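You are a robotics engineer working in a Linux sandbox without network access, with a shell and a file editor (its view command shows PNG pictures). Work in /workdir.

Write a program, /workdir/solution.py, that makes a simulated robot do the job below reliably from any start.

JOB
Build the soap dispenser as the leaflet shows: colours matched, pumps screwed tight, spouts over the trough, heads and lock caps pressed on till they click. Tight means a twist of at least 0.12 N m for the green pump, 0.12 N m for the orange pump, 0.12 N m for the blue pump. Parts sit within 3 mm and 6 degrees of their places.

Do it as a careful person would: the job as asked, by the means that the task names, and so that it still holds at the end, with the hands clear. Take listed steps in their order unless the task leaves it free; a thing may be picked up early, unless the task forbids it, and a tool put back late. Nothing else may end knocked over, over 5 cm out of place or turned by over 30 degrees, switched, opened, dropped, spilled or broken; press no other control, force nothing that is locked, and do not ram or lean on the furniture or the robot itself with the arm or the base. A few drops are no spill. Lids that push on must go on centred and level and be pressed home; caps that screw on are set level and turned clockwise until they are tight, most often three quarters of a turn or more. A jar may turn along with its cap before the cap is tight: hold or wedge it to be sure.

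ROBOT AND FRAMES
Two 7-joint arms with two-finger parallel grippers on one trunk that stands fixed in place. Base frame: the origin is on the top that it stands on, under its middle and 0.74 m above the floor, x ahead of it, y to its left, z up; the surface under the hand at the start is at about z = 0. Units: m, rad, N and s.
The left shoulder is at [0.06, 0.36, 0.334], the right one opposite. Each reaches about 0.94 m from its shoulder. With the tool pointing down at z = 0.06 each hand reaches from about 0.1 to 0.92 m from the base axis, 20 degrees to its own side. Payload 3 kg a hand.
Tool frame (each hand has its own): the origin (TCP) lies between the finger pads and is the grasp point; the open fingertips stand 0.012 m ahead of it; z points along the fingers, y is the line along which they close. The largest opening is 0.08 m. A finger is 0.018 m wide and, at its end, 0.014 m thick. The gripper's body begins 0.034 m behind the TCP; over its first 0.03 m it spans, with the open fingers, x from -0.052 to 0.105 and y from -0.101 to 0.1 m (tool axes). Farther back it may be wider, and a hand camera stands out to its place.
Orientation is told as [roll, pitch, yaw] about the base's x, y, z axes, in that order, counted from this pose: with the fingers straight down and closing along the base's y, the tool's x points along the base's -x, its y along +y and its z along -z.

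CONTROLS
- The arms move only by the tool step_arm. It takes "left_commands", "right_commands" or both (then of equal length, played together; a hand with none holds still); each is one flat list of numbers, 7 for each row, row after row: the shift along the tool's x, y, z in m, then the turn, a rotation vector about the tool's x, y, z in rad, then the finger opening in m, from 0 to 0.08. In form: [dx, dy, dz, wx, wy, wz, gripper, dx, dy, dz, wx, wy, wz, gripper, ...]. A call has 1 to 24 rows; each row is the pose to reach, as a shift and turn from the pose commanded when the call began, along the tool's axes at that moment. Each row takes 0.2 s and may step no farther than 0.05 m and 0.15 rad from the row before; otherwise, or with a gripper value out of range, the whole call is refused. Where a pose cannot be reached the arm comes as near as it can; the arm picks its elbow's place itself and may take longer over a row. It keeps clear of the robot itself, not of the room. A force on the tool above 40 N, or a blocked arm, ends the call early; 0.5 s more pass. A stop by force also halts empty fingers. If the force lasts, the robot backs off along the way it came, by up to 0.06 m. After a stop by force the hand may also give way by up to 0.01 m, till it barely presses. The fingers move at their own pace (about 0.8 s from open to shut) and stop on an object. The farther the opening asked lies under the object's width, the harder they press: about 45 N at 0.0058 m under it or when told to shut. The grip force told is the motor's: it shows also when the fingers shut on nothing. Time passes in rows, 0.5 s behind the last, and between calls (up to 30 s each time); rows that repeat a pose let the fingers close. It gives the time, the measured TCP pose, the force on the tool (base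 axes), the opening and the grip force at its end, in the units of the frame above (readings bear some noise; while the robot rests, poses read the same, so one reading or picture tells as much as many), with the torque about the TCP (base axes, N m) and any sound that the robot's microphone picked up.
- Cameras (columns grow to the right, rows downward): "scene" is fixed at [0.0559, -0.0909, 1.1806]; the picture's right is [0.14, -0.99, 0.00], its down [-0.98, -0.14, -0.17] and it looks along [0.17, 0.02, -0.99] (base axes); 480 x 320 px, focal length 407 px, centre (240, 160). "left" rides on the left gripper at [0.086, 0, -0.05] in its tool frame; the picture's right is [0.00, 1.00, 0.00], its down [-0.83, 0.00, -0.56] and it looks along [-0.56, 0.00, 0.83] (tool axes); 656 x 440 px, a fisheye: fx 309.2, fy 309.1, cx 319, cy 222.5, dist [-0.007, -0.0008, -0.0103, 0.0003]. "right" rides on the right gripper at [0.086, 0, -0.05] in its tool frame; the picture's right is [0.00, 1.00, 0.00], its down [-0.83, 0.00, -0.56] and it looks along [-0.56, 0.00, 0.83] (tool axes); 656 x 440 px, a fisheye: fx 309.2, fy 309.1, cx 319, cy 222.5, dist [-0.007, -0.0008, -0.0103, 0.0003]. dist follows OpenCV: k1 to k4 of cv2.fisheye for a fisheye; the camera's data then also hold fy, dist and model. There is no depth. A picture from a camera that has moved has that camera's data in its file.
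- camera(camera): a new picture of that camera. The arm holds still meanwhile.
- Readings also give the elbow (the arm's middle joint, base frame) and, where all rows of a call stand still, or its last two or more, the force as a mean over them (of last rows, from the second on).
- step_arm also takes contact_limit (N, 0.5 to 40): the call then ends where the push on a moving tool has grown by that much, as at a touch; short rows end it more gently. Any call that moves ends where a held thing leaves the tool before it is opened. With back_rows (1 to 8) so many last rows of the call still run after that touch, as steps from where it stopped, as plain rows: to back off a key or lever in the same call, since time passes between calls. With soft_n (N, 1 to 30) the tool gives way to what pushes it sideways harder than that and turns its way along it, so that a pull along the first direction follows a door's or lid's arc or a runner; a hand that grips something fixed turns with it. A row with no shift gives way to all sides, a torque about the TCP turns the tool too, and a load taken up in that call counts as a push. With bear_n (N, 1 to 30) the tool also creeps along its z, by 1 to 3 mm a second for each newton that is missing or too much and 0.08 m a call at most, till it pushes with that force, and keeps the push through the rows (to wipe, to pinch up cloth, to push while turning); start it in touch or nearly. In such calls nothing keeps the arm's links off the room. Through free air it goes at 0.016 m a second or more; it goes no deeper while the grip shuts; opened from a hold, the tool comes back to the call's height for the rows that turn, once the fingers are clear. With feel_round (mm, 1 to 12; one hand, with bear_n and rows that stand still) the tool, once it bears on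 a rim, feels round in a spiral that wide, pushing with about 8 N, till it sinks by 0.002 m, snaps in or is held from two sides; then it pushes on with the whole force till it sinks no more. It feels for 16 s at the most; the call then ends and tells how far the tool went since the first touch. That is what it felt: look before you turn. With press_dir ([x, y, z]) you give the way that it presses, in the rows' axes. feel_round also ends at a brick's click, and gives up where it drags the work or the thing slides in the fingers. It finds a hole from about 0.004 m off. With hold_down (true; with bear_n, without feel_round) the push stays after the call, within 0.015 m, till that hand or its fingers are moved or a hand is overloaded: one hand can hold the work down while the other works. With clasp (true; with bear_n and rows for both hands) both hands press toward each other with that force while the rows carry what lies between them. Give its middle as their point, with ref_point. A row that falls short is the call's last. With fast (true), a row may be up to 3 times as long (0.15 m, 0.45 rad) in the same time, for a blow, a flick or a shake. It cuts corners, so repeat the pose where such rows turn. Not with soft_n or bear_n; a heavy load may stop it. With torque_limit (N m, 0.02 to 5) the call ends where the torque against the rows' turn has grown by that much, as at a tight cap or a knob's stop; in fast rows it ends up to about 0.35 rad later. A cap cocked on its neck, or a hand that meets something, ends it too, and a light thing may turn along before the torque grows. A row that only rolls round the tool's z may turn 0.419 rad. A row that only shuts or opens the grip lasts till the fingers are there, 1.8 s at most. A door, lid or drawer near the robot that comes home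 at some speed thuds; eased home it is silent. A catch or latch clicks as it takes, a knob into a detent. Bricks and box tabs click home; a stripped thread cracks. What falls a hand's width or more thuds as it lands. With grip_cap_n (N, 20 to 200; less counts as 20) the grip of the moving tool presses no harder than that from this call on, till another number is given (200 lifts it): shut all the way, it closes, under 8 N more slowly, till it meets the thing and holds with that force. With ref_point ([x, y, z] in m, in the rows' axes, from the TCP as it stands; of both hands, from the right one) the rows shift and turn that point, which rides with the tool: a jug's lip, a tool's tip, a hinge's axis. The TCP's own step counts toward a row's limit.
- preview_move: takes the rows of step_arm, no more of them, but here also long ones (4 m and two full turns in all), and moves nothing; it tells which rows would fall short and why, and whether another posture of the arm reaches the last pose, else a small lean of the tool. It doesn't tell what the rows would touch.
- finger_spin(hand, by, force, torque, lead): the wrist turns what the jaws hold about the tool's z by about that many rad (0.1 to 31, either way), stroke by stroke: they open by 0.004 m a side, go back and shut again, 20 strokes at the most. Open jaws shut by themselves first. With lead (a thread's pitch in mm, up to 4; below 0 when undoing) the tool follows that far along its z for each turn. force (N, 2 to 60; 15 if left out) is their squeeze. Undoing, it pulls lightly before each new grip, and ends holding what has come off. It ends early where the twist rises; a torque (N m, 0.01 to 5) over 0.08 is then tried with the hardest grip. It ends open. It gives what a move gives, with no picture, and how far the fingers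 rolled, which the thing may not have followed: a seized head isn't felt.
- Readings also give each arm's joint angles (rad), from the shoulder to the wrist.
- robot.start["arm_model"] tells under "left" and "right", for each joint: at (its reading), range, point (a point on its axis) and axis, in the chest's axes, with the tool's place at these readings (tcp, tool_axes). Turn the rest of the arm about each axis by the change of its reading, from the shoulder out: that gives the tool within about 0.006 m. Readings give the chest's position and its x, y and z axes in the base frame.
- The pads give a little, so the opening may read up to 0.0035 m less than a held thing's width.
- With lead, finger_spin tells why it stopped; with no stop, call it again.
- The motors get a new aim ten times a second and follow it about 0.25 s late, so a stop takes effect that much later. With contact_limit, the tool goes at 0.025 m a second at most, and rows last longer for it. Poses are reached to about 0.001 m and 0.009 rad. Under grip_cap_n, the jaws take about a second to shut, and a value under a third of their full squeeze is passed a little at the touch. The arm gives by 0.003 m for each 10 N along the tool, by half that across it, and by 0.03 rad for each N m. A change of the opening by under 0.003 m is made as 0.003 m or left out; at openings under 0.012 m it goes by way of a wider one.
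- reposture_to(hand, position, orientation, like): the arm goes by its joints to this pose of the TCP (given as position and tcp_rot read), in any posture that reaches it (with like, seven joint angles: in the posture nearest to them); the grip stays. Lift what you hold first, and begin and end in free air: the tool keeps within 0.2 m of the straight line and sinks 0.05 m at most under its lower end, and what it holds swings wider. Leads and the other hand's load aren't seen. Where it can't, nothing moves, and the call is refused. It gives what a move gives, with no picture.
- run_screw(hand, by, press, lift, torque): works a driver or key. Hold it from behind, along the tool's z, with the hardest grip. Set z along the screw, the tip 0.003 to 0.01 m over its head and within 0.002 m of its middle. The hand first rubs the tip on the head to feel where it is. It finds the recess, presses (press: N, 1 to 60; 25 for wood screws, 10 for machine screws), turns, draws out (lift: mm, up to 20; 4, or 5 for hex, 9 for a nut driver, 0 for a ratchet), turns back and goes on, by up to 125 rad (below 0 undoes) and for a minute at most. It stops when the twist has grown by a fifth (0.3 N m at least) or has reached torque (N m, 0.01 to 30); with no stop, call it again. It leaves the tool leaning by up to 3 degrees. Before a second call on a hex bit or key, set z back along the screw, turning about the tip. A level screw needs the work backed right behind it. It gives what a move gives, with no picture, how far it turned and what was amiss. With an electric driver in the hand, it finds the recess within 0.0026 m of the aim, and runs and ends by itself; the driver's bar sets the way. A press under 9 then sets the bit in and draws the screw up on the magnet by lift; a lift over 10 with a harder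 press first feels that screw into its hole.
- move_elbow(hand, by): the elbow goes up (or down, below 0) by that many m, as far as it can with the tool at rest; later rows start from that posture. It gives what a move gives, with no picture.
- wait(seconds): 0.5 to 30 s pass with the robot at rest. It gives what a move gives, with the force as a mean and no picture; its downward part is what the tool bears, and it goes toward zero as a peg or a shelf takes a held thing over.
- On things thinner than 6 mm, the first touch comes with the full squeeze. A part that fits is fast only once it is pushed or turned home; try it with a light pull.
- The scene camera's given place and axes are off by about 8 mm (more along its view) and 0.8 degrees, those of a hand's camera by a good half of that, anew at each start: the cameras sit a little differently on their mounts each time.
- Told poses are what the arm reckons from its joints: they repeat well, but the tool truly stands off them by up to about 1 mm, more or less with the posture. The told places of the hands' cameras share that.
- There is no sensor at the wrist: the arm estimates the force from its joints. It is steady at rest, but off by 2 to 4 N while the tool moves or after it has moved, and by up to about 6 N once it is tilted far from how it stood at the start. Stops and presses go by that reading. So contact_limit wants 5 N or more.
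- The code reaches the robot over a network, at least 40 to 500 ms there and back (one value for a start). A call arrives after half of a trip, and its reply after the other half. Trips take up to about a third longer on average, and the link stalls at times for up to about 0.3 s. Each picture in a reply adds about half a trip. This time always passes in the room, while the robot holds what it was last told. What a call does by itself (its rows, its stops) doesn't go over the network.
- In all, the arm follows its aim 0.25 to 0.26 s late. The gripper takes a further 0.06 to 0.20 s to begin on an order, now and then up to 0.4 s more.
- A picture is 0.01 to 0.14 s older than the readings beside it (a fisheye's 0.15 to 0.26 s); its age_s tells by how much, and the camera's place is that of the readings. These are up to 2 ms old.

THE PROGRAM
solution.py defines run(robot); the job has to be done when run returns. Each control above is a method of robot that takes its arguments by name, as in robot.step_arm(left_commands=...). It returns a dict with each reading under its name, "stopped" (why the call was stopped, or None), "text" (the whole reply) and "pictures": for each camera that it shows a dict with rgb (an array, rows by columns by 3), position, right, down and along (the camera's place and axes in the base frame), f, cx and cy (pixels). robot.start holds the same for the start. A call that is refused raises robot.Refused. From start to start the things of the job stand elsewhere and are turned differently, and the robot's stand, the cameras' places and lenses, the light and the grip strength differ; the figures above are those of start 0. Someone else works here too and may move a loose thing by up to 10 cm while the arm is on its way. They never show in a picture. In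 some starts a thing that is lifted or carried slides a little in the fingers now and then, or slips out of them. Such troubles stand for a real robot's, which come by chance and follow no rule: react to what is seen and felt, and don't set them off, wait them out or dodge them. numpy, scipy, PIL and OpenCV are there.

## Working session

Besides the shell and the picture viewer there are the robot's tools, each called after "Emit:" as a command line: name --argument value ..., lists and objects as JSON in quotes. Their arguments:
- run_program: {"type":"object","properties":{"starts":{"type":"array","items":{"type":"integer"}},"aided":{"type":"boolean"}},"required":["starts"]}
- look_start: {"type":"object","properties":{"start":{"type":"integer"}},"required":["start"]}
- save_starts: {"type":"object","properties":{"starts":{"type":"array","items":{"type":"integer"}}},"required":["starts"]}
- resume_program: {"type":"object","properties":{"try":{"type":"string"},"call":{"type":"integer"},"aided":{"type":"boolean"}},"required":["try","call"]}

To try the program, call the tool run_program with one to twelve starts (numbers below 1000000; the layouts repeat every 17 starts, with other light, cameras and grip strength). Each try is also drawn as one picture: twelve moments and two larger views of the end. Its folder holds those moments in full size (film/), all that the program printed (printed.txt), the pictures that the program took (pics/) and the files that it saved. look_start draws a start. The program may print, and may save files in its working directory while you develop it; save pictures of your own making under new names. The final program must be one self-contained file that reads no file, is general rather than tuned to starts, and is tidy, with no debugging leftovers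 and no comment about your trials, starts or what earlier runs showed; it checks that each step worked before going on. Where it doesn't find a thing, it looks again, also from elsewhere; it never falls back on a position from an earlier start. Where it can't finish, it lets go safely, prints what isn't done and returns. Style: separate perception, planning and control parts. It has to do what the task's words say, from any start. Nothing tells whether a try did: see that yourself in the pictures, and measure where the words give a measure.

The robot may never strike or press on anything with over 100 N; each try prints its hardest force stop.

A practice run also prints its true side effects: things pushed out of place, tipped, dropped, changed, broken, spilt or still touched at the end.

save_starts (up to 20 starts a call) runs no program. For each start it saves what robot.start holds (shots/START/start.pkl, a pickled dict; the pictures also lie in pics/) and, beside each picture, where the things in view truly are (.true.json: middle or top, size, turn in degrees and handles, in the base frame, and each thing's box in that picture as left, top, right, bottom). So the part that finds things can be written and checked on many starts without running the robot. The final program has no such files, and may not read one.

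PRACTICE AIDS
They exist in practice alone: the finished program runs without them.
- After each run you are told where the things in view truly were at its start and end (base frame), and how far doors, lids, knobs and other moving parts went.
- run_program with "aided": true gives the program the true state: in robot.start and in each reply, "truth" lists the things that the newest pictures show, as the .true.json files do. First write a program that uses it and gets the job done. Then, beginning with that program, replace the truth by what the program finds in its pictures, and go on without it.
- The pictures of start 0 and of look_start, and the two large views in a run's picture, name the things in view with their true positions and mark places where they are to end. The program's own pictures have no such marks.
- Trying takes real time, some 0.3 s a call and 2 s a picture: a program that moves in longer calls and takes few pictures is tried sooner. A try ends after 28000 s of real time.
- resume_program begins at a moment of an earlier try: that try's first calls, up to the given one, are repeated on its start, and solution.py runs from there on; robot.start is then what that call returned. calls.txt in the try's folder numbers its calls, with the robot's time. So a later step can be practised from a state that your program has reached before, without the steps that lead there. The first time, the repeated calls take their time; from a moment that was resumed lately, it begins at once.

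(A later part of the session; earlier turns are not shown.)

```bash
cd /workdir; ls; wc -l src/*.py dev/*.py; cat runs/026_start0/log.txt | cut -c1-220 | head -150
```

```text
both.sh
dev
dimfit.py
f1.py
f2.py
found0.pkl
found1.pkl
found10.pkl
found11.pkl
found12.pkl
found13.pkl
found14.pkl
found15.pkl
found16.pkl
found2.pkl
found3.pkl
found4.pkl
found5.pkl
found6.pkl
found7.pkl
found8.pkl
found9.pkl
k0.py
lay.py
layouts.pkl
lib.py
m1.py
mk.sh
mo9.pkl
mont.py
o1.txt
o2.txt
ortho.py
pics
runs
shots
solution.py
src
start0
sv.py
t1.py
t10.py
t11.py
t12.py
t13.py
t14.py
t15.py
t16.py
t17.py
t18.py
t19.py
t2.py
t20.py
t21.py
t22.py
t23.py
t24.py
t25.py
t26.py
t3.py
t4.py
t5.py
t6.py
t7.py
t8.py
t9.py
tr.py
tri.py
    96 src/a_geom.py
   195 src/b_shape.py
   101 src/c_arm.py
   215 src/d_kit.py
   263 src/e_view.py
   240 src/f_find.py
   419 src/g_plan.py
   170 src/h_control.py
    84 src/i_scout.py
   268 src/j_job.py
   111 dev/b_shape_old.py
    44 dev/base.py
    14 dev/e1.py
    45 dev/e10.py
    16 dev/e11.py
    27 dev/e12.py
     9 dev/e13.py
    34 dev/e14.py
    21 dev/e15.py
    10 dev/e16.py
    54 dev/e17.py
     2 dev/e18.py
    17 dev/e19.py
    60 dev/e2.py
    24 dev/e3.py
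    15 dev/e4.py
    31 dev/e5.py
    11 dev/e6.py
    32 dev/e7.py
    34 dev/e8.py
    63 dev/e9.py
    55 dev/hook.py
    31 dev/stub0.py
  2811 total
cal 8 0.81 [4.6 -0.1 -11.9|-0.2 0.4 -0.2]
cal 8 0.77 [1.0 0.4 0.5|-0.6 0.5 0.4]
locate 1 12 doubt ['orange bottle', 'blue bottle'] moved []
locate 2 16 doubt ['blue bottle'] moved ['blue bottle[543.8 278.9 0.7|0.0 0.0 27.6]']
locate 3 18 doubt [] moved []
== t=249.5 cpu=60 take lock bar left grip#0 0.0+0.1+0.3 RELAY [580.0 450.0 0.0|0.0 0.0 -45.0]
     fit v39 bar rest 3.0 [0.0 0.0 0.0|0.0 0.0 0.0] 0.00/0
     fit v39 bar rest 7.0 [0.0 0.0 0.0|0.0 0.0 0.0] 0.00/0
     fit v39 lock bar 3.0 [0.6 0.2 0.4|0.0 0.0 0.1] 0.84/347
     fit v39 lock bar 1.0 [0.1 0.0 0.2|0.0 0.0 0.0] 0.84/347
     fit v40 lock bar 1.0 [-0.2 0.0 -0.4|0.0 0.0 0.1] 0.88/618
   took True w=0.0451
     fit v41 lock bar 1.0 [1.4 -0.1 -0.3|-0.0 0.2 0.1] 0.80/186
     fit v41 lock bar 4.0 [0.8 -0.1 -0.2|-0.0 0.2 0.1] 0.78/187
     fit v42 lock bar 1.0 [-0.7 0.1 0.2|0.1 -0.0 0.0] 0.90/185
     fit v42 lock bar 4.0 [-0.7 0.1 0.2|0.1 -0.0 0.0] 0.90/185
   miss [[-0.1, 0.1], [-0.4, -0.2]]
     t=295.6 z=14.5 F=[ 1.3 -1.2  0.3] Tz=0.02 w=0.0451  stopped in row 4 (left hand): the force on the tool changed by as much as was asked; the commanded pose now lies on the row's line, as far along as th 
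     fit v43 lock bar 3.0 [-0.1 0.1 1.1|0.0 0.0 -0.0] 0.85/385
     fit v43 lock bar 1.0 [-0.2 -0.0 0.4|0.0 0.0 0.0] 0.87/383
== t=300.7 cpu=63 take green name plate right grip#3 0.6+0.3+0.6 
     fit v44 plate holder 3.0 [-0.1 0.2 0.0|0.0 0.0 -0.0] 1.00/163
     fit v44 plate holder 1.0 [0.1 -0.0 0.1|0.0 0.0 -0.0] 1.00/163
     fit v44 green name plate 3.0 [-0.8 0.4 -0.0|0.0 0.0 -1.4] 0.81/74
     fit v44 green name plate 1.0 [-0.0 0.0 -0.0|0.0 0.0 -0.0] 0.80/74
     fit v45 green name plate 1.0 [-0.1 -0.2 -0.2|0.0 0.0 1.1] 0.77/146
   took True w=0.0029
     fit v46 green name plate 1.0 [0.8 0.1 0.1|-0.2 -0.4 -0.5] 0.88/60
     fit v46 green name plate 4.0 [1.0 0.2 1.0|0.0 -4.9 -0.6] 0.94/36
     fit v46 stand 3.0 [-0.6 -0.1 -0.2|0.0 0.0 -0.4] 0.86/356
     fit v46 stand 1.0 [0.0 0.0 -0.1|0.0 0.0 -0.0] 0.86/356
     fit v47 green name plate 1.0 [-0.1 -0.1 0.0|0.0 -0.0 0.2] 0.48/60
     fit v47 green name plate 4.0 [-0.9 -0.0 2.8|0.1 -0.6 0.2] 0.56/64
     fit v47 stand 1.0 [0.2 -0.0 0.2|0.0 0.0 0.1] 0.59/270
   miss [[-0.0, -0.0], [0.1, -0.0]]
     t=340.3 z=49.9 F=[ 0.  -1.7  2.1] Tz=0.00 w=0.0029  stopped in row 6 (right hand): the force on the tool changed by as much as was asked; the commanded pose now lies on the row's line, as far along as t 
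   touch [-0.6 -0.0 1.7|0.2 0.1 0.3]
   seated [-0.6 -0.0 1.7|0.2 0.1 0.3] fast=False
== t=344.5 cpu=66 take orange name plate right grip#0 0.0+0.1+0.6 
     fit v48 plate holder 3.0 [-0.3 0.6 0.0|0.0 0.0 0.1] 0.94/162
     fit v48 plate holder 1.0 [0.1 -0.0 0.0|0.0 0.0 0.0] 0.95/163
     fit v48 orange name plate 3.0 [-1.0 0.2 -0.0|0.0 0.0 -1.2] 0.76/108
     fit v48 orange name plate 1.0 [0.0 -0.4 -0.1|0.0 0.0 1.6] 0.80/108
     fit v49 orange name plate 1.0 [-0.1 0.1 -0.1|0.0 0.0 -0.4] 0.72/212
   took True w=0.003
     fit v50 orange name plate 1.0 [0.6 0.0 0.0|-0.0 -0.2 -0.2] 0.76/66
     fit v50 orange name plate 4.0 [3.8 -0.1 -2.6|-0.2 -4.9 -0.1] 0.83/64
     fit v50 stand 3.0 [0.3 0.1 -0.9|0.0 0.0 0.1] 0.86/613
     fit v50 stand 1.0 [-0.1 0.0 -0.1|0.0 0.0 -0.0] 0.86/613
     fit v51 orange name plate 1.0 [-0.1 0.2 -0.0|0.3 -0.2 0.7] 0.53/66
     fit v51 orange name plate 4.0 [-1.4 0.1 2.7|0.2 -3.2 0.1] 0.58/72
     fit v51 stand 1.0 [-0.4 -0.1 0.6|0.0 0.0 0.1] 0.75/506
   miss [[-0.3, 0.3], [-0.4, 0.3]]
     t=378.5 z=47.0 F=[1.4 0.3 3.1] Tz=0.07 w=0.003  stopped in row 6 (right hand): the force on the tool changed by as much as was asked; the commanded pose now lies on the row's line, as far along as t 
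   touch [-0.3 0.3 1.8|-0.0 -0.1 0.2]
   seated [-0.3 0.3 1.8|-0.0 -0.1 0.2] fast=False
== t=383.3 cpu=72 take blue name plate right grip#3 0.6+0.3+0.3 
     fit v52 plate holder 3.0 [0.8 -0.2 -0.0|0.0 0.0 -0.1] 0.99/164
     fit v52 plate holder 1.0 [-0.0 0.0 0.0|0.0 0.0 -0.0] 0.99/164
     fit v52 blue name plate 3.0 [0.8 0.4 0.0|0.0 0.0 -0.1] 0.86/74
     fit v52 blue name plate 1.0 [-0.1 -0.0 0.0|0.0 0.0 0.0] 0.88/74
     fit v53 blue name plate 1.0 [0.1 -0.2 -0.0|0.0 0.0 -0.1] 0.88/146
   took True w=0.0029
     fit v54 blue name plate 1.0 [1.3 -0.1 0.2|-0.1 -0.4 0.2] 0.72/58
     fit v54 blue name plate 4.0 [0.3 -0.1 4.5|-0.4 -1.6 0.1] 0.86/64
     fit v54 stand 3.0 [0.1 0.3 -0.4|0.0 0.0 -0.1] 0.89/360
     fit v54 stand 1.0 [-0.0 -0.0 -0.2|0.0 0.0 0.0] 0.88/361
     t=420.6 z=60.0 F=[ 1.8 -0.5 -0.1] Tz=0.04 w=0.0029  stopped in row 16 (right hand): the force on the tool changed by as much as was asked; the commanded pose now lies on the row's line, as far along as  
!! blue name plate: something is in the way
locate 4 12 doubt ['orange bottle'] moved []
locate 5 14 doubt ['orange bottle'] moved []
locate 6 16 doubt ['orange bottle'] moved []
     fit v71 blue name plate 1.0 [0.6 -0.1 -0.0|-0.1 -0.5 -0.0] 0.55/62
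     fit v71 blue name plate 4.0 [1.0 -0.0 -1.0|-0.0 -0.6 -0.0] 0.62/64
     fit v72 blue name plate 1.0 [0.0 -0.1 -0.0|-0.1 -0.1 -0.0] 0.89/62
     fit v72 blue name plate 4.0 [0.4 -0.1 -1.5|-0.1 0.2 0.1] 0.90/60
   miss [[0.4, -0.0], [0.4, -0.0]]
     t=551.5 z=40.0 F=[1.9 0.7 1.3] Tz=-0.06 w=0.0029  stopped in row 2 (right hand): the force on the tool changed by as much as was asked; the commanded pose now lies on the row's line, as far along as t 
     fit v73 blue name plate 3.0 [1.3 -1.7 -0.0|0.0 0.0 0.5] 0.93/74
     fit v73 blue name plate 1.0 [0.0 -0.0 -0.0|0.0 0.0 -0.0] 0.93/74
== t=557.0 cpu=90 take blue name plate right grip#3 0.6+0.2+0.3 
     fit v74 blue name plate 3.0 [-0.1 0.2 -0.0|0.0 0.0 -0.3] 0.95/74
     fit v74 blue name plate 1.0 [-0.0 0.0 -0.0|0.0 0.0 -0.0] 0.95/74
     fit v75 blue name plate 1.0 [0.4 -0.1 0.0|0.0 0.0 -0.3] 0.91/149
   took True w=0.0029
     fit v76 blue name plate 1.0 [0.9 -0.1 0.1|-0.0 -0.1 0.2] 0.63/60
     fit v76 blue name plate 4.0 [-0.9 0.1 6.1|-0.1 -1.2 0.1] 0.68/68
     fit v76 stand 3.0 [-1.0 -0.2 0.2|0.0 0.0 -0.3] 0.90/373
     fit v76 stand 1.0 [0.0 0.0 0.1|0.0 0.0 -0.0] 0.90/373
     fit v77 blue name plate 1.0 [-0.2 -0.0 0.1|-0.2 0.1 -0.1] 0.70/60
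     fit v77 blue name plate 4.0 [-2.0 -0.0 6.5|-0.2 -1.2 -0.1] 0.88/68
     fit v77 stand 1.0 [-0.4 0.0 0.0|0.0 0.0 -0.0] 0.80/263
   miss [[0.4, -0.7], [0.3, -0.7]]
     t=592.0 z=57.4 F=[0.2 0.3 4.7] Tz=0.09 w=0.0029  stopped in row 2 (right hand): the force on the tool changed by as much as was asked; the commanded pose now lies on the row's line, as far along as t 
   touch [-0.1 -0.5 16.6|0.1 -0.3 0.0]
     t=595.8 z=47.5 F=[ 0.9 -0.6  2.2] Tz=0.08 w=0.0029  stopped in row 5 (right hand): it sank and bears again, or is held from two sides; the commanded pose is now the measured one 
!! blue name plate: it does not go into its seat
locate 7 12 doubt ['orange bottle'] moved []
locate 8 14 doubt ['orange bottle'] moved []
locate 9 16 doubt [] moved []
     fit v94 blue name plate 1.0 [0.7 -0.2 -0.1|-0.3 -0.6 0.3] 0.62/66
     fit v94 blue name plate 4.0 [1.7 -0.2 -3.2|-0.2 -0.4 0.2] 0.68/62
     fit v95 blue name plate 1.0 [0.1 -0.0 -0.0|-0.1 -0.2 -0.2] 0.80/66
     fit v95 blue name plate 4.0 [0.4 -0.0 -0.9|-0.1 -0.2 -0.1] 0.83/64
   miss [[-0.3, -0.1], [-0.3, -0.1]]
     t=725.0 z=37.2 F=[ 0.2 -1.1  3.1] Tz=0.10 w=0.0029  stopped in row 2 (right hand): the force on the tool changed by as much as was asked; the commanded pose now lies on the row's line, as far along as t 
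     fit v96 blue name plate 3.0 [0.7 -2.1 0.0|0.0 0.0 -1.3] 0.42/66
     fit v96 blue name plate 7.0 [-5.6 -2.0 -0.0|0.0 0.0 -1.3] 0.45/64
== t=730.9 cpu=108 take blue name plate right grip#3 0.6+0.2+0.3 
     fit v97 blue name plate 3.0 [-1.3 0.2 -0.0|0.0 0.0 -0.3] 0.46/74
     fit v97 blue name plate 1.0 [-0.0 -0.1 -0.0|0.0 0.0 0.0] 0.46/74
     fit v98 blue name plate 1.0 [-0.0 -0.1 -0.0|0.0 0.0 0.2] 0.39/149
!! blue name plate: the fingers missed it
locate 10 12 doubt ['orange bottle'] moved ['blue name plate[544.1 -548.5 -0.1|0.0 0.0 84.8]']
locate 11 14 doubt [] moved []
== t=820.5 cpu=120 take blue name plate right grip#1 0.3+0.1+0.7 
     fit v113 blue name plate 3.0 [-1.3 0.8 0.0|0.0 0.0 4.4] 0.32/77
     fit v113 blue name plate 7.0 [-1.4 0.8 0.0|0.0 0.0 4.4] 0.32/77
!! blue name plate: the blue name plate is not where it was
locate 12 12 doubt ['orange bottle', 'blue name plate'] moved []
locate 13 16 doubt ['blue name plate'] moved []
locate 14 18 doubt ['blue name plate'] moved ['blue name plate[562.3 -549.6 -2.9|0.0 0.0 178.8]']
== t=942.9 cpu=139 take blue name plate right grip#1 0.3+0.1+0.7 
     fit v132 blue name plate 3.0 [-0.1 3.9 0.0|0.0 0.0 3.8] 0.15/75
     fit v132 blue name plate 7.0 [-0.7 -17.7 0.0|0.0 0.0 -1.0] 0.23/75
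!! blue name plate: the blue name plate is not where it was
locate 15 12 doubt ['orange bottle', 'blue name plate'] moved ['blue name plate[544.1 -548.4 0.0|0.0 0.0 84.4]']
locate 16 16 doubt ['blue name plate'] moved []
locate 17 18 doubt ['blue name plate'] moved ['blue name plate[561.9 -549.5 -2.7|0.0 0.0 177.1]']
== t=1058.7 cpu=159 take blue name plate right grip#1 0.3+0.1+0.7 
     fit v151 blue name plate 3.0 [-0.9 3.8 0.0|0.0 0.0 3.7] 0.13/75
     fit v151 blue name plate 7.0 [-1.4 -17.9 0.0|0.0 0.0 0.6] 0.25/77
!! blue name plate: the blue name plate is not where it was
locate 18 12 doubt ['orange bottle'] moved ['blue name plate[542.7 -548.5 0.2|0.0 0.0 90.5]']
locate 19 14 doubt [] moved []
== t=1140.2 cpu=171 take blue name plate right grip#1 0.3+0.1+0.7 
     fit v166 blue name plate 3.0 [-0.6 0.8 0.0|0.0 0.0 1.5] 0.35/75
     fit v166 blue name plate 7.0 [-1.0 0.8 0.0|0.0 0.0 1.5] 0.36/75
!! blue name plate: the blue name plate is not where it was
locate 20 12 doubt ['orange bottle', 'blue name plate'] moved []
locate 21 16 doubt ['blue name plate'] moved []
locate 22 18 doubt ['blue name plate'] moved ['blue name plate[562.2 -549.7 -2.7|0.0 0.0 178.0]']
!! not done: blue name plate, trough, green bottle, orange bottle, blue bottle, lock bar, lock cap, lock cap, green pump, orange pump, blue pump, green pump head, orange pump head, blue pump head
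```

```bash
cd /workdir; cat src/a_geom.py src/b_shape.py src/c_arm.py src/d_kit.py
```

```text
"""Builds the three-bottle soap dispenser of the leaflet with two arms and their hand cameras.

Parts of the program: geometry, shapes of the kit, perception, planning, control, and the job itself.
All lengths are in metres, all poses are 4 x 4 matrices in the base frame unless said otherwise.
"""
import functools
import itertools
import math
from dataclasses import dataclass, field, replace

import cv2
import numpy as np
from scipy import ndimage
from scipy.sparse import csgraph
from scipy.spatial.transform import Rotation

HANDS = ("left", "right")
OTHER = {"left": "right", "right": "left"}
COLOURS = ("green", "orange", "blue")
MM = 0.001


# ======================================================================================
# Geometry
# ======================================================================================

def pose(shift=(0, 0, 0), turn=(0, 0, 0)):
    """Pose from a shift and a rotation vector."""
    matrix = np.eye(4)
    matrix[:3, :3] = cv2.Rodrigues(np.array(turn, float))[0]
    matrix[:3, 3] = shift
    return matrix


def planar(x=0.0, y=0.0, z=0.0, yaw=0.0):
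    return pose((x, y, z), (0, 0, yaw))


def inverse(matrix):
    result = np.eye(4)
    result[:3, :3] = matrix[:3, :3].T
    result[:3, 3] = -matrix[:3, :3].T @ matrix[:3, 3]
    return result


def apply(matrix, points):
    return np.asarray(points) @ matrix[:3, :3].T + matrix[:3, 3]


def shifted(matrix, shift):
    result = matrix.copy()
    result[:3, 3] += shift
    return result


def raised(matrix, height):
    return shifted(matrix, (0, 0, height))


def turn_of(matrix):
    return Rotation.from_matrix(matrix[:3, :3]).as_rotvec()


def yaw_of(matrix):
    return math.atan2(matrix[1, 0], matrix[0, 0])


def tilt_of(matrix):
    return math.acos(min(1.0, matrix[2, 2]))


def wrap(angle, period=2 * math.pi):
    return (angle + period / 2) % period - period / 2


def distance(a, b):
    return float(np.linalg.norm(a[:3, 3] - b[:3, 3]))


def angle_between(a, b):
    return math.acos(max(-1.0, min(1.0, (np.sum(a[:3, :3] * b[:3, :3]) - 1) / 2)))


def between(a, b, shares):
    """The poses that lie the given shares of the straight way from a to b."""
    turn, shift = turn_of(inverse(a) @ b), b[:3, 3] - a[:3, 3]
    return [shifted(a @ pose(turn=share * turn), share * shift) for share in shares]


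def unit(vectors):
    return vectors / (np.linalg.norm(vectors, axis=-1, keepdims=True) + 1e-12)


TOOL_DOWN = pose(turn=(0, math.pi, 0))


class Boxes:
    """A batch of oriented boxes."""

    def __init__(self, poses, halves):
        self.poses = np.asarray(poses, float)
        self.halves = np.broadcast_to(halves, self.poses.shape[:-2] + (3,))

    @classmethod
    def spanning(cls, spans):
        """Boxes along the axes, each given by its ranges in x, y and z."""
        spans = np.array(spans, float).reshape(-1, 3, 2)
        poses = np.tile(np.eye(4), (len(spans), 1, 1))
        poses[:, :3, 3] = spans.mean(2)
        return cls(poses, np.ptp(spans, axis=2) / 2)

    @classmethod
    def joined(cls, batches):
        return cls(np.concatenate([batch.poses for batch in batches]),
                   np.concatenate([batch.halves for batch in batches]))

    def __getitem__(self, index):
        return Boxes(self.poses[index], self.halves[index])

    def at(self, poses):
        """The boxes carried to a pose, or to each of many."""
        return Boxes(poses[..., None, :, :] @ self.poses, self.halves)

    def grown(self, margin):
        return Boxes(self.poses, self.halves + margin)

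    def corners(self):
        local = np.array(list(itertools.product((-1, 1), repeat=3))) * self.halves[:, None]
        return local @ self.poses[:, :3, :3].swapaxes(1, 2) + self.poses[:, None, :3, 3]

    def bounds(self):
        reach = (np.abs(self.poses[..., :3, :3]) @ self.halves[..., None])[..., 0]
        return self.poses[..., :3, 3] - reach, self.poses[..., :3, 3] + reach

    def gaps_to_points(self, points):
        """Distance of each point from each box; the boxes are on the last axis."""
        local = (points[..., None, :, :] - self.poses[..., None, :3, 3]) @ self.poses[..., :3, :3]
        return np.linalg.norm(np.maximum(np.abs(local) - self.halves[..., None, :], 0), axis=-1).swapaxes(-1, -2)

    def gaps_to(self, others, enough):
        """Least gap between each of these boxes and the others, by separating axes; capped at enough."""
        mine = Boxes(self.poses.reshape(-1, 4, 4), self.halves.reshape(-1, 3))
        (low, high), (other_low, other_high) = mine.bounds(), others.bounds()
        near = np.flatnonzero(np.all((other_low < high.max(0) + enough) & (other_high > low.min(0) - enough), 1))
        i, j = np.nonzero(np.all((other_low[near] < high[:, None] + enough)
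                                 & (other_high[near] > low[:, None] - enough), 2))
        a, b = mine[i], others[near[j]]
        axes_a, axes_b = a.poses[:, :3, :3], b.poses[:, :3, :3]
        crossed = np.cross(axes_a[..., None], axes_b[:, :, None], axis=1).reshape(-1, 3, 9)
        axes = unit(np.concatenate([axes_a, axes_b, crossed], 2).swapaxes(1, 2))
        apart = (np.abs(axes @ (b.poses[:, :3, 3:] - a.poses[:, :3, 3:]))
                 - np.abs(axes @ axes_a) @ a.halves[..., None] - np.abs(axes @ axes_b) @ b.halves[..., None])[..., 0]
        gaps = np.full(len(low), enough, float)
        np.minimum.at(gaps, i, np.where(np.linalg.norm(axes, axis=2) > 0.5, apart, -1).max(1, initial=-1))
        return gaps.reshape(self.poses.shape[:-2])

    def depths(self, eye, rays):
        """How far each ray runs from the eye to the first box, and whether it comes in through a top face."""
        axes = self.poses[:, :3, :3]
        start = np.einsum("bij,bi->bj", axes, eye - self.poses[:, :3, 3])[:, :, None]
        pace = 1 / (axes.swapaxes(1, 2) @ rays.T + 1e-12)
        middle, half = -start * pace, self.halves[:, :, None] * np.abs(pace)
        enter = middle - half
        near = enter.max(1)
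        return near, (middle + half).min(1), enter[:, 2] >= near


class Shape:
    """A rigid thing of boxes and upright cylinders, with the edges that show in a picture. Built in millimetres."""

    def __init__(self, spacing=2.0):
        self.spacing = spacing * MM
        self.spans = []
        self.cylinders = []
        self.holes = []
        self.plain = []
        self.points = np.zeros((0, 3))
        self.tangents = np.zeros((0, 3))

    def _add(self, points, tangents):
        self.points = np.vstack([self.points, points])
        self.tangents = np.vstack([self.tangents, tangents])

    def line(self, a, b):
        a, b = MM * np.array(a), MM * np.array(b)
        count = max(3, round(np.linalg.norm(b - a) / self.spacing))
        share = (np.arange(count)[:, None] + 1) / (count + 1)
        self._add(a + share * (b - a), np.tile(unit(b - a), (count, 1)))

    def circle(self, x, y, z, radius):
        count = max(16, round(2 * math.pi * radius * MM / self.spacing))
        angles = np.arange(count) * 2 * math.pi / count
        cos, sin, zero = np.cos(angles), np.sin(angles), np.zeros(count)
        self._add(MM * np.c_[x + radius * cos, y + radius * sin, zero + z], np.c_[-sin, cos, zero])

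    def rectangle(self, x, y, z, length, width):
        corners = [(x + i * length / 2, y + j * width / 2, z) for i, j in ((1, 1), (-1, 1), (-1, -1), (1, -1))]
        for a, b in zip(corners, corners[1:] + corners[:1]):
            self.line(a, b)
        return corners

    def solid(self, x, y, low, high, length, width):
        self.spans.append(MM * np.array([(x - length / 2, x + length / 2), (y - width / 2, y + width / 2), (low, high)]))
        return self

    def box(self, x, y, low, high, length, width):
        for a, b in zip(self.rectangle(x, y, low, length, width), self.rectangle(x, y, high, length, width)):
            self.line(a, b)
        return self.solid(x, y, low, high, length, width)

    def frame(self, x, y, low, high, length, width, wall):
        """Four walls round an opening of the given length and width."""
        for side in (-1, 1):
            self.solid(x + side * (length + wall) / 2, y, low, high, wall, width + 2 * wall)
            self.solid(x, y + side * (width + wall) / 2, low, high, length, wall)
        self.rectangle(x, y, high, length, width)
        self.rectangle(x, y, high, length + 2 * wall, width + 2 * wall)
        return self

    def cylinder(self, x, y, low, high, radius, foot=True, plain=False):
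        """An upright cylinder; a plain one does not have the colour of the thing."""
        self.cylinders.append(MM * np.array([x, y, radius, low, high]))
        self.plain.append(plain)
        for z in (low, high)[not foot:]:
            self.circle(x, y, z, radius)
        return self

    def hole(self, x, y, low, high, radius):
        self.holes.append(MM * np.array([x, y, radius, low]))
        self.circle(x, y, high, radius)
        return self

    def boxes(self):
        return Boxes.spanning(self.spans)

    def hull(self):
        """Boxes that cover the whole thing."""
        return Boxes.spanning(self.spans + [((x - r, x + r), (y - r, y + r), (low, high))
                                            for x, y, r, low, high in self.cylinders])

    def outline(self):
        """One box round the whole thing."""
        low, high = self.hull.bounds()
        return Boxes.spanning(np.c_[low.min(0), high.max(0)])

    def edges(self, eye):
        """Edge points and their tangents as seen from eye, the flanks of the cylinders included."""
        points, tangents = [self.points], [self.tangents]
        for x, y, radius, low, high in self.cylinders:
            away = math.hypot(eye[0] - x, eye[1] - y)
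            if away > 1.3 * radius:
                count = max(1, round((high - low) / self.spacing))
                heights = low + (np.arange(count) + 0.5) * (high - low) / count
                for side in (-1, 1):
                    angle = math.atan2(eye[1] - y, eye[0] - x) + side * math.acos(radius / away)
                    foot = (x + radius * math.cos(angle), y + radius * math.sin(angle))
                    points.append(np.c_[np.tile(foot, (count, 1)), heights])
                    tangents.append(np.tile((0.0, 0.0, 1.0), (count, 1)))
        return np.vstack(points), np.vstack(tangents)

    def cast(self, eye, rays):
        """Depth of the first surface that each ray meets, whether it faces up and whether it has the thing's colour."""
        def within_circle(x, y, radius):
            dx, dy = eye[0] - x, eye[1] - y
            a = rays[:, 0] ** 2 + rays[:, 1] ** 2 + 1e-12
            b = dx * rays[:, 0] + dy * rays[:, 1]
            square = b * b - a * (dx * dx + dy * dy - radius * radius)
            root = np.sqrt(np.maximum(square, 0))
            return np.where(square > 0, (-b - root) / a, np.inf), np.where(square > 0, (-b + root) / a, -np.inf)

        def at_height(z):
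            return (z - eye[2]) / (rays[:, 2] + 1e-12)

        crossings = [self.boxes.depths(eye, rays)]
        for x, y, radius, low, high in self.cylinders:
            enter, leave = within_circle(x, y, radius)
            first, last = np.sort([at_height(low), at_height(high)], axis=0)
            crossings.append((np.maximum(enter, first), np.minimum(leave, last), first >= enter))
        near, far, on_top = (np.vstack(column) for column in zip(*crossings))
        for x, y, radius, low in self.holes:
            enter, leave = within_circle(x, y, radius)
            leave = np.minimum(leave, np.where(at_height(low) > 0, at_height(low), np.inf))
            inside = (enter < near) & (near < leave)
            near, on_top = np.where(inside, leave, near), on_top & ~inside
        near = np.where((near < far) & (near > 0), near, np.inf)
        first, each = near.argmin(0), np.arange(len(rays))
        hit = np.isfinite(near[first, each])
        return near[first, each], hit & on_top[first, each], hit & ~np.array([False] * len(self.spans) + self.plain)[first]
# ======================================================================================
# Arm kinematics
# ======================================================================================

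class Arm:
    """Kinematics of one seven-joint arm. Postures are arrays whose last axis holds the joint angles."""

    OFFSETS = (0, 0, 0, 0.0825, -0.0825, 0, 0.088)
    LENGTHS = (0.333, 0, 0.316, 0, 0.384, 0, 0)
    TWISTS = (0, -1, 1, 1, -1, 1, 1)
    READING_RANGE = np.array([(-2.862, -1.728, -2.862, 0.105, -2.862, -0.576, -3.647),
                              (2.862, 1.728, 2.862, 3.037, 2.862, 3.124, 2.077)])
    TOOL = planar(z=0.207, yaw=0.75 * math.pi)
    ZERO = np.array([0, 0, 0, 0, 0, math.pi, math.pi / 4])

    def __init__(self, hand):
        self.hand = hand
        self.side = 1 if hand == "left" else -1
        self.base = planar(0.06, 0.36 * self.side, 0.001)
        self.signs = np.array([-self.side, 1, -self.side, -1, -self.side, -1, -self.side])
        self.low, self.high = np.sort(self.from_readings(self.READING_RANGE), axis=0)
        self.links = [pose((a, 0, 0), (twist * math.pi / 2, 0, 0)) @ planar(z=d)
                      for a, d, twist in zip(self.OFFSETS, self.LENGTHS, self.TWISTS)]

    def from_readings(self, readings):
        return self.signs * readings + self.ZERO

    def to_readings(self, posture):
        return self.signs * (posture - self.ZERO)

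    def _joint(self, index, angles):
        turn = np.zeros(np.shape(angles) + (4, 4))
        turn[..., 0, 0] = turn[..., 1, 1] = np.cos(angles)
        turn[..., 1, 0] = np.sin(angles)
        turn[..., 0, 1] = -turn[..., 1, 0]
        turn[..., 2, 2] = turn[..., 3, 3] = 1
        return self.links[index] @ turn

    def frames(self, postures):
        """Poses of the base, the seven links and the tool."""
        frames = [np.broadcast_to(self.base, postures.shape[:-1] + (4, 4))]
        for index in range(7):
            frames.append(frames[-1] @ self._joint(index, postures[..., index]))
        return np.stack(frames + [frames[-1] @ self.TOOL], -3)

    def tool(self, postures):
        return self.frames(postures)[..., -1, :, :]

    def slack(self, postures):
        """Distance of the joints from their nearest limit."""
        return np.minimum(postures - self.low, self.high - postures).min(-1)

    def postures(self, tool, samples=120):
        """A spread of all postures that reach the tool pose, in closed form for each angle of the last joint."""
        q7 = np.linspace(self.low[6], self.high[6], samples)
        wrist = inverse(self.base) @ tool @ inverse(self.TOOL) @ np.linalg.inv(self._joint(6, q7))
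        shoulder = np.einsum("nij,ni->nj", wrist[:, :3, :3], (0, 0, self.LENGTHS[0]) - wrist[:, :3, 3])
        offset, upper, lower = self.OFFSETS[3], self.LENGTHS[2], self.LENGTHS[4]
        a, b = math.hypot(upper, offset), math.hypot(lower, offset)
        with np.errstate(invalid="ignore"):
            q4 = (np.arccos((a * a + b * b - np.sum(shoulder ** 2, 1)) / (2 * a * b)) - math.pi
                  - math.atan2(offset, upper) - math.atan2(offset, lower))
            across = offset - offset * np.cos(q4) - upper * np.sin(q4)
            along = -lower + offset * np.sin(q4) - upper * np.cos(q4)
            spread = np.arccos(along / np.hypot(shoulder[:, 0], shoulder[:, 1]))
        found = []
        for sign in (-1, 1):
            q6 = (np.arctan2(shoulder[:, 0], shoulder[:, 1]) + sign * spread) % (2 * math.pi)
            forward = shoulder[:, 0] * np.cos(q6) - shoulder[:, 1] * np.sin(q6)
            q5 = np.arctan2(shoulder[:, 2] / across, forward / across)
            forearm = self._joint(3, q4) @ self._joint(4, q5) @ self._joint(5, q6)
            turn = wrist[:, :3, :3] @ forearm[:, :3, :3].transpose(0, 2, 1)
            for flip in (-1, 1):
                q1 = np.arctan2(flip * turn[:, 1, 2], flip * turn[:, 0, 2])
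                q2 = flip * np.arccos(np.clip(turn[:, 2, 2], -1, 1))
                q3 = np.arctan2(flip * turn[:, 2, 1], -flip * turn[:, 2, 0])
                found.append(np.c_[q1, q2, q3, q4, q5, q6, q7])
        found = np.vstack(found)
        return found[self.slack(found) > 0]

    def jacobian(self, frames):
        axes, points = frames[..., 1:8, :3, 2], frames[..., 1:8, :3, 3]
        swing = np.cross(axes, frames[..., 8:, :3, 3] - points)
        return np.concatenate([swing, axes], -1).swapaxes(-1, -2)

    def follow(self, postures, tool):
        """The nearest postures that reach a tool pose close by, and which of them got there."""
        for _ in range(5):
            frames = self.frames(postures)
            now = frames[..., -1, :, :]
            error = np.concatenate([tool[:3, 3] - now[..., :3, 3],
                                    np.cross(now[..., :3, :3], tool[:3, :3], axis=-2).sum(-1) / 2], -1)
            if np.abs(error).max() < 1e-5:
                break
            jacobian = self.jacobian(frames)
            square = jacobian @ jacobian.swapaxes(-1, -2) + 1e-5 * np.eye(6)
            postures = postures + (jacobian.swapaxes(-1, -2) @ np.linalg.solve(square, error[..., None]))[..., 0]
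        return postures, np.abs(error).max(-1) < 1e-3


ARMS = {hand: Arm(hand) for hand in HANDS}
# ======================================================================================
# The kit: shapes, grips and seats
# ======================================================================================

FINGER_AHEAD = 0.012
FINGER_HALF_WIDTH = 0.009
WIDEST = 0.08
TILTS = np.radians([0, 12, -12, 24, -24, 36, -36, 47, -47])
ROUGH = 4.0

PALM = Boxes.spanning(MM * np.array([
    ((-22, 22), (-103, 102), (-110, -34)), ((-32, 32), (-45, 45), (-126, -90)), ((-52, -20), (-17, 17), (-80, -45)),
    ((68, 106), (-17, 17), (-80, -42)), ((20, 70), (-8, 8), (-95, -62)), ((-22, 22), (-90, -40), (-145, -100))]))


def fingers(opening):
    """Boxes round the two fingers in the tool's frame, from the tips to the knuckles."""
    steps = ((9, 0, 14.5, -7, 12), (10, 0, 20, -16, -7), (11, 0, 27, -34, -16))
    return Boxes.spanning([((-half * MM, half * MM), (side * (opening / 2 + inner * MM), side * (opening / 2 + outer * MM)),
                            (back * MM, front * MM)) for side in (-1, 1) for half, inner, outer, back, front in steps])


@dataclass(eq=False)
class Grip:
    """A way to hold a part."""
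    tool: np.ndarray    # the tool's pose in the part's frame
    width: float        # between the pads
    cost: float
    drag: float         # the hand comes down that far to one side, and the closing fingers draw the part over

    @property
    def rough(self):
        """Good enough to bring the part out into the open, but not to fit it."""
        return self.cost >= ROUGH

    @property
    def open(self):
        return min(WIDEST, max(self.width + 2 * abs(self.drag) + 0.01, 0.014))


def grips(tips, width, yaws, cost=0.0, xs=(0,), y=0.0, drags=(0,)):
    """Grips from above at each tilt, with the lowest corner of the fingers at the height tips. In mm and degrees."""
    def height(tilt):
        return tips * MM + FINGER_AHEAD * math.cos(tilt) + FINGER_HALF_WIDTH * abs(math.sin(tilt))

    return [Grip(planar(x * MM, y * MM, height(tilt), math.radians(yaw)) @ TOOL_DOWN @ pose(turn=(0, tilt, 0)),
                 width * MM, cost + 1.5 * abs(tilt), drag * MM) for x in xs for drag in drags for yaw in yaws for tilt in TILTS]


@dataclass(eq=False)
class Kind:
    """What is known of a kind of thing beforehand."""
    name: str
    shape: Shape
    turns: int = 2           # it looks the same after this share of a full turn
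    grips: tuple = ()
    entry: float = 0.0       # how far it goes down into or over its seat
    lift: float = 0.004      # how far it has to rise to come free of where it is kept
    level: float = 0.0       # height in mm at which its outline from above is sought
    matte: bool = True       # its upward faces are brighter than its walls
    tint: str = "grey"       # of a thing without a colour of its own
    rests: tuple = (np.eye(4),)   # ways in which it may rest, over a point of the table
    twins: tuple = (0.0,)    # turns after which its outline from above may be mistaken for itself

    @property
    def symmetries(self):
        return [planar(yaw=2 * math.pi * step / self.turns) for step in range(self.turns)]


BAYS = dict(zip(COLOURS, (-66, 0, 66)))
POSTS = (-113, 113)
DECK, FLOOR, POCKET_Y, SLOT_Y, RECESS_Y = 8.5, 9.7, 26.8, -9.5, -36.6
SHOULDER, NECK_TOP, BAR_THICKNESS = 81.8, 101.8, 6.0
ROUND = 24


def resting(height, roll=0):
    return pose((0, 0, height * MM), (math.radians(roll), 0, 0))


def stand_shape():
    shape = Shape(4.0).box(0, 0, 0, DECK, 253, 121.2).frame(0, RECESS_Y, DECK, 13.9, 193.2, 34.6, 2.2)
    for x in BAYS.values():
        shape.frame(x, POCKET_Y, DECK, 29.6, 47.6, 47.6, 3.1).frame(x, SLOT_Y, DECK, 19.5, 45.5, 5, 3.3)
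    for x in POSTS:
        shape.cylinder(x, POCKET_Y, DECK, 106.6, 3.6, foot=False, plain=True)
    return shape


def bar_shape():
    shape = Shape(3.0).box(0, 0, 0, BAR_THICKNESS, 248, 46)
    for x, radius in [(x, 12.5) for x in BAYS.values()] + [(x, 4.1) for x in POSTS]:
        shape.hole(x, 0, -50, BAR_THICKNESS, radius)
    return shape


STAND = Kind("stand", stand_shape(), turns=1, level=6, twins=(0, math.pi))
PLATE = Kind("name plate", Shape(1.5).box(0, 0, 0, 32, 44, 4), entry=0.0112, lift=0.008, level=27,
             grips=grips(22.8, 4, [0]) + grips(22.8, 4, [0], 1, xs=(-14, 14)) + grips(22.8, 44, [90], 2))
TROUGH = Kind("trough", Shape(3.0).frame(0, 0, 0, 17, 184.6, 26.6, 2.7).solid(0, 0, 0, 2, 185, 27), entry=0.005, level=9,
              grips=grips(6.5, 2.7, [0, 180], y=-14.65) + grips(6.5, 2.7, [0, 180], 1, xs=(-45, 45), y=-14.65)
              + grips(6.5, 2.7, [90], 2, xs=(-93.65, 93.65)) + grips(6.5, 32, [0], ROUGH, xs=(0, -45, 45, -80, 80)))
BOTTLE = Kind("bottle", Shape().box(0, 0, 0, SHOULDER, 44.6, 44.6).cylinder(0, 0, SHOULDER, NECK_TOP, 11.6)
              .hole(0, 0, 10, NECK_TOP, 8.7), turns=4, entry=0.0213, level=42, twins=(0, 0.5, -0.5),
              grips=grips(62, 46, [0]) + grips(85, 23.2, [0, 22, 45, 68], ROUGH))
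BAR = Kind("lock bar", bar_shape(), entry=0.0202, level=3, rests=(resting(0), resting(12)),
           grips=grips(1, 46, [0]) + grips(1, 46, [0], ROUGH, xs=(0, -45, 45), drags=(0, -13, 13)))
CAP = Kind("lock cap", Shape(1.2).cylinder(0, 0, 0, 16, 9.5).cylinder(0, 0, 16, 19.8, 6.6, foot=False, plain=True),
           turns=ROUND, entry=0.011, level=18, matte=False,
           grips=grips(3, 19, [0]) + grips(8, 19, [0], ROUGH) + grips(6, 19, [0], ROUGH + 0.5, drags=(-25, 25)))
PUMP = Kind("pump", Shape(1.5).cylinder(0, 0, 0, 19, 16).cylinder(0, 0, 19, 25, 7.3)
            .cylinder(0, 0, 25, 36.5, 3.5, plain=True).cylinder(0, 0, -66, 0, 2.6, plain=True),
            turns=ROUND, entry=0.08, lift=0.068, level=9, rests=(resting(90),), grips=grips(3, 32, [0]))
HEAD = Kind("pump head", Shape(1.5).cylinder(0, 0, 0, 14, 10.3).cylinder(0, 0, 14, 19.5, 11.5)
            .box(0, -30.5, 13.2, 19.3, 6.6, 41), turns=1, entry=0.0115, lift=0.01, level=15,
            rests=(resting(0), resting(8), resting(7.5, 22)),
            grips=grips(3, 23, [90, -90]) + grips(9, 23, [90, -90], 0.6) + grips(6, 23, [65, 115, -65, -115], 1.2)
            + grips(9, 62.5, [0, 180], ROUGH, y=-19.75) + grips(9, 6.6, [90, -90], ROUGH + 0.5, y=-30)
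            + grips(6, 23, [90, -90], ROUGH + 0.5, drags=(-23, 23)))

HOLDER_SLOTS = [planar(x, 0, 0.006) for x in (-0.07, 0, 0.07)]
HOLDER = Kind("plate holder", Shape(3.0).box(0, 0, 0, 13, 201, 40), level=9, tint="wood")
RACK = Kind("pump rack", Shape(3.0).box(0, 0, 82, 90, 210, 52).box(0, 0, 0, 7, 210, 72)
            .solid(-101, 0, 7, 82, 8, 52).solid(101, 0, 7, 82, 8, 52), level=45, tint="wood")
CRADLE = Kind("bar rest", Shape().solid(0, 0, 0, 6, 200, 30).solid(-93, 0, 0, 12, 14, 72).solid(93, 0, 0, 12, 14, 72))
BOARD = Kind("head board", Shape(3.0).box(0, 0, 0, 8, 200, 40).solid(-70, 0, 8, 16, 6, 6).solid(0, 0, 8, 16, 6, 6)
             .solid(70, 0, 8, 16, 6, 6), level=6, tint="wood")
LEAFLET = Kind("leaflet", Shape(8.0).box(0, 155, -2, 0, 430, 310).solid(0, 160, -100, -8, 420, 290), turns=1, matte=False,
               rests=(resting(0, 60),))


@dataclass(eq=False)
class Thing:
    """One thing on the table, what it rests on, and for a part of the kit its seat in the stand's frame."""
    kind: Kind
    colour: str = ""
    seat: np.ndarray = None
    pose: np.ndarray = None
    on: "Thing" = None
    in_hand: bool = False
    fast: bool = False                          # pressed home or screwed tight
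    failed: set = field(default_factory=set)    # the hands and grips with which it could not be taken

    def __str__(self):
        return f"{self.colour} {self.kind.name}".strip()

    @property
    def seated(self):
        return self.on is not None and self.on.kind is STAND

    @property
    def tint(self):
        return self.colour or self.kind.tint

    @property
    def loose(self):
        return self.pose is not None and not self.seated and not self.in_hand

    @property
    def done(self):
        return self.seated and (self.fast or self.kind not in (CAP, PUMP, HEAD))

    @property
    def hull(self):
        return self.kind.shape.hull.at(self.pose)


def kit():
    """The parts in the leaflet's order."""
    def part(kind, x, y, z, colour=""):
        return Thing(kind, colour, planar(x * MM, y * MM, z * MM))

    def one_in_each_bay(kind, y, z):
        return [part(kind, x, y, z, colour) for colour, x in BAYS.items()]

    bar_top = FLOOR + SHOULDER + BAR_THICKNESS
    return (one_in_each_bay(PLATE, SLOT_Y, FLOOR) + [part(TROUGH, 0, RECESS_Y, FLOOR)]
            + one_in_each_bay(BOTTLE, POCKET_Y, FLOOR) + [part(BAR, 0, POCKET_Y, FLOOR + SHOULDER)]
            + [part(CAP, x, POCKET_Y, bar_top) for x in POSTS]
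            + one_in_each_bay(PUMP, POCKET_Y, bar_top + 2) + one_in_each_bay(HEAD, POCKET_Y, bar_top + 28.5))


class World:
    """Everything that is known about the table, the things on it and the two arms."""

    def __init__(self):
        self.parts = kit()
        self.fixtures = [Thing(kind) for kind in (STAND, LEAFLET, RACK, HOLDER, BOARD, CRADLE)]
        self.stand, self.leaflet, self.rack, self.holder, self.board, self.cradle = self.fixtures
        self.table = None
        self.room = None
        self.postures = {}

    @property
    def things(self):
        return [thing for thing in self.fixtures + self.parts if thing.pose is not None and not thing.in_hand]

    def besides(self, *things):
        return [thing for thing in self.things if thing not in things]

    def of_kind(self, kind):
        return [thing for thing in self.fixtures + self.parts if thing.kind is kind]

    def part(self, kind, colour=""):
        return next(part for part in self.of_kind(kind) if part.colour == colour)

    def goal(self, part):
        return self.stand.pose @ part.seat

    def move(self, thing, place):
        """Moves a thing, and with it whatever rests on it."""
        for rider in self.parts:
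            if rider.on is thing and thing.pose is not None:
                rider.pose = place @ inverse(thing.pose) @ rider.pose
        thing.pose = place
```

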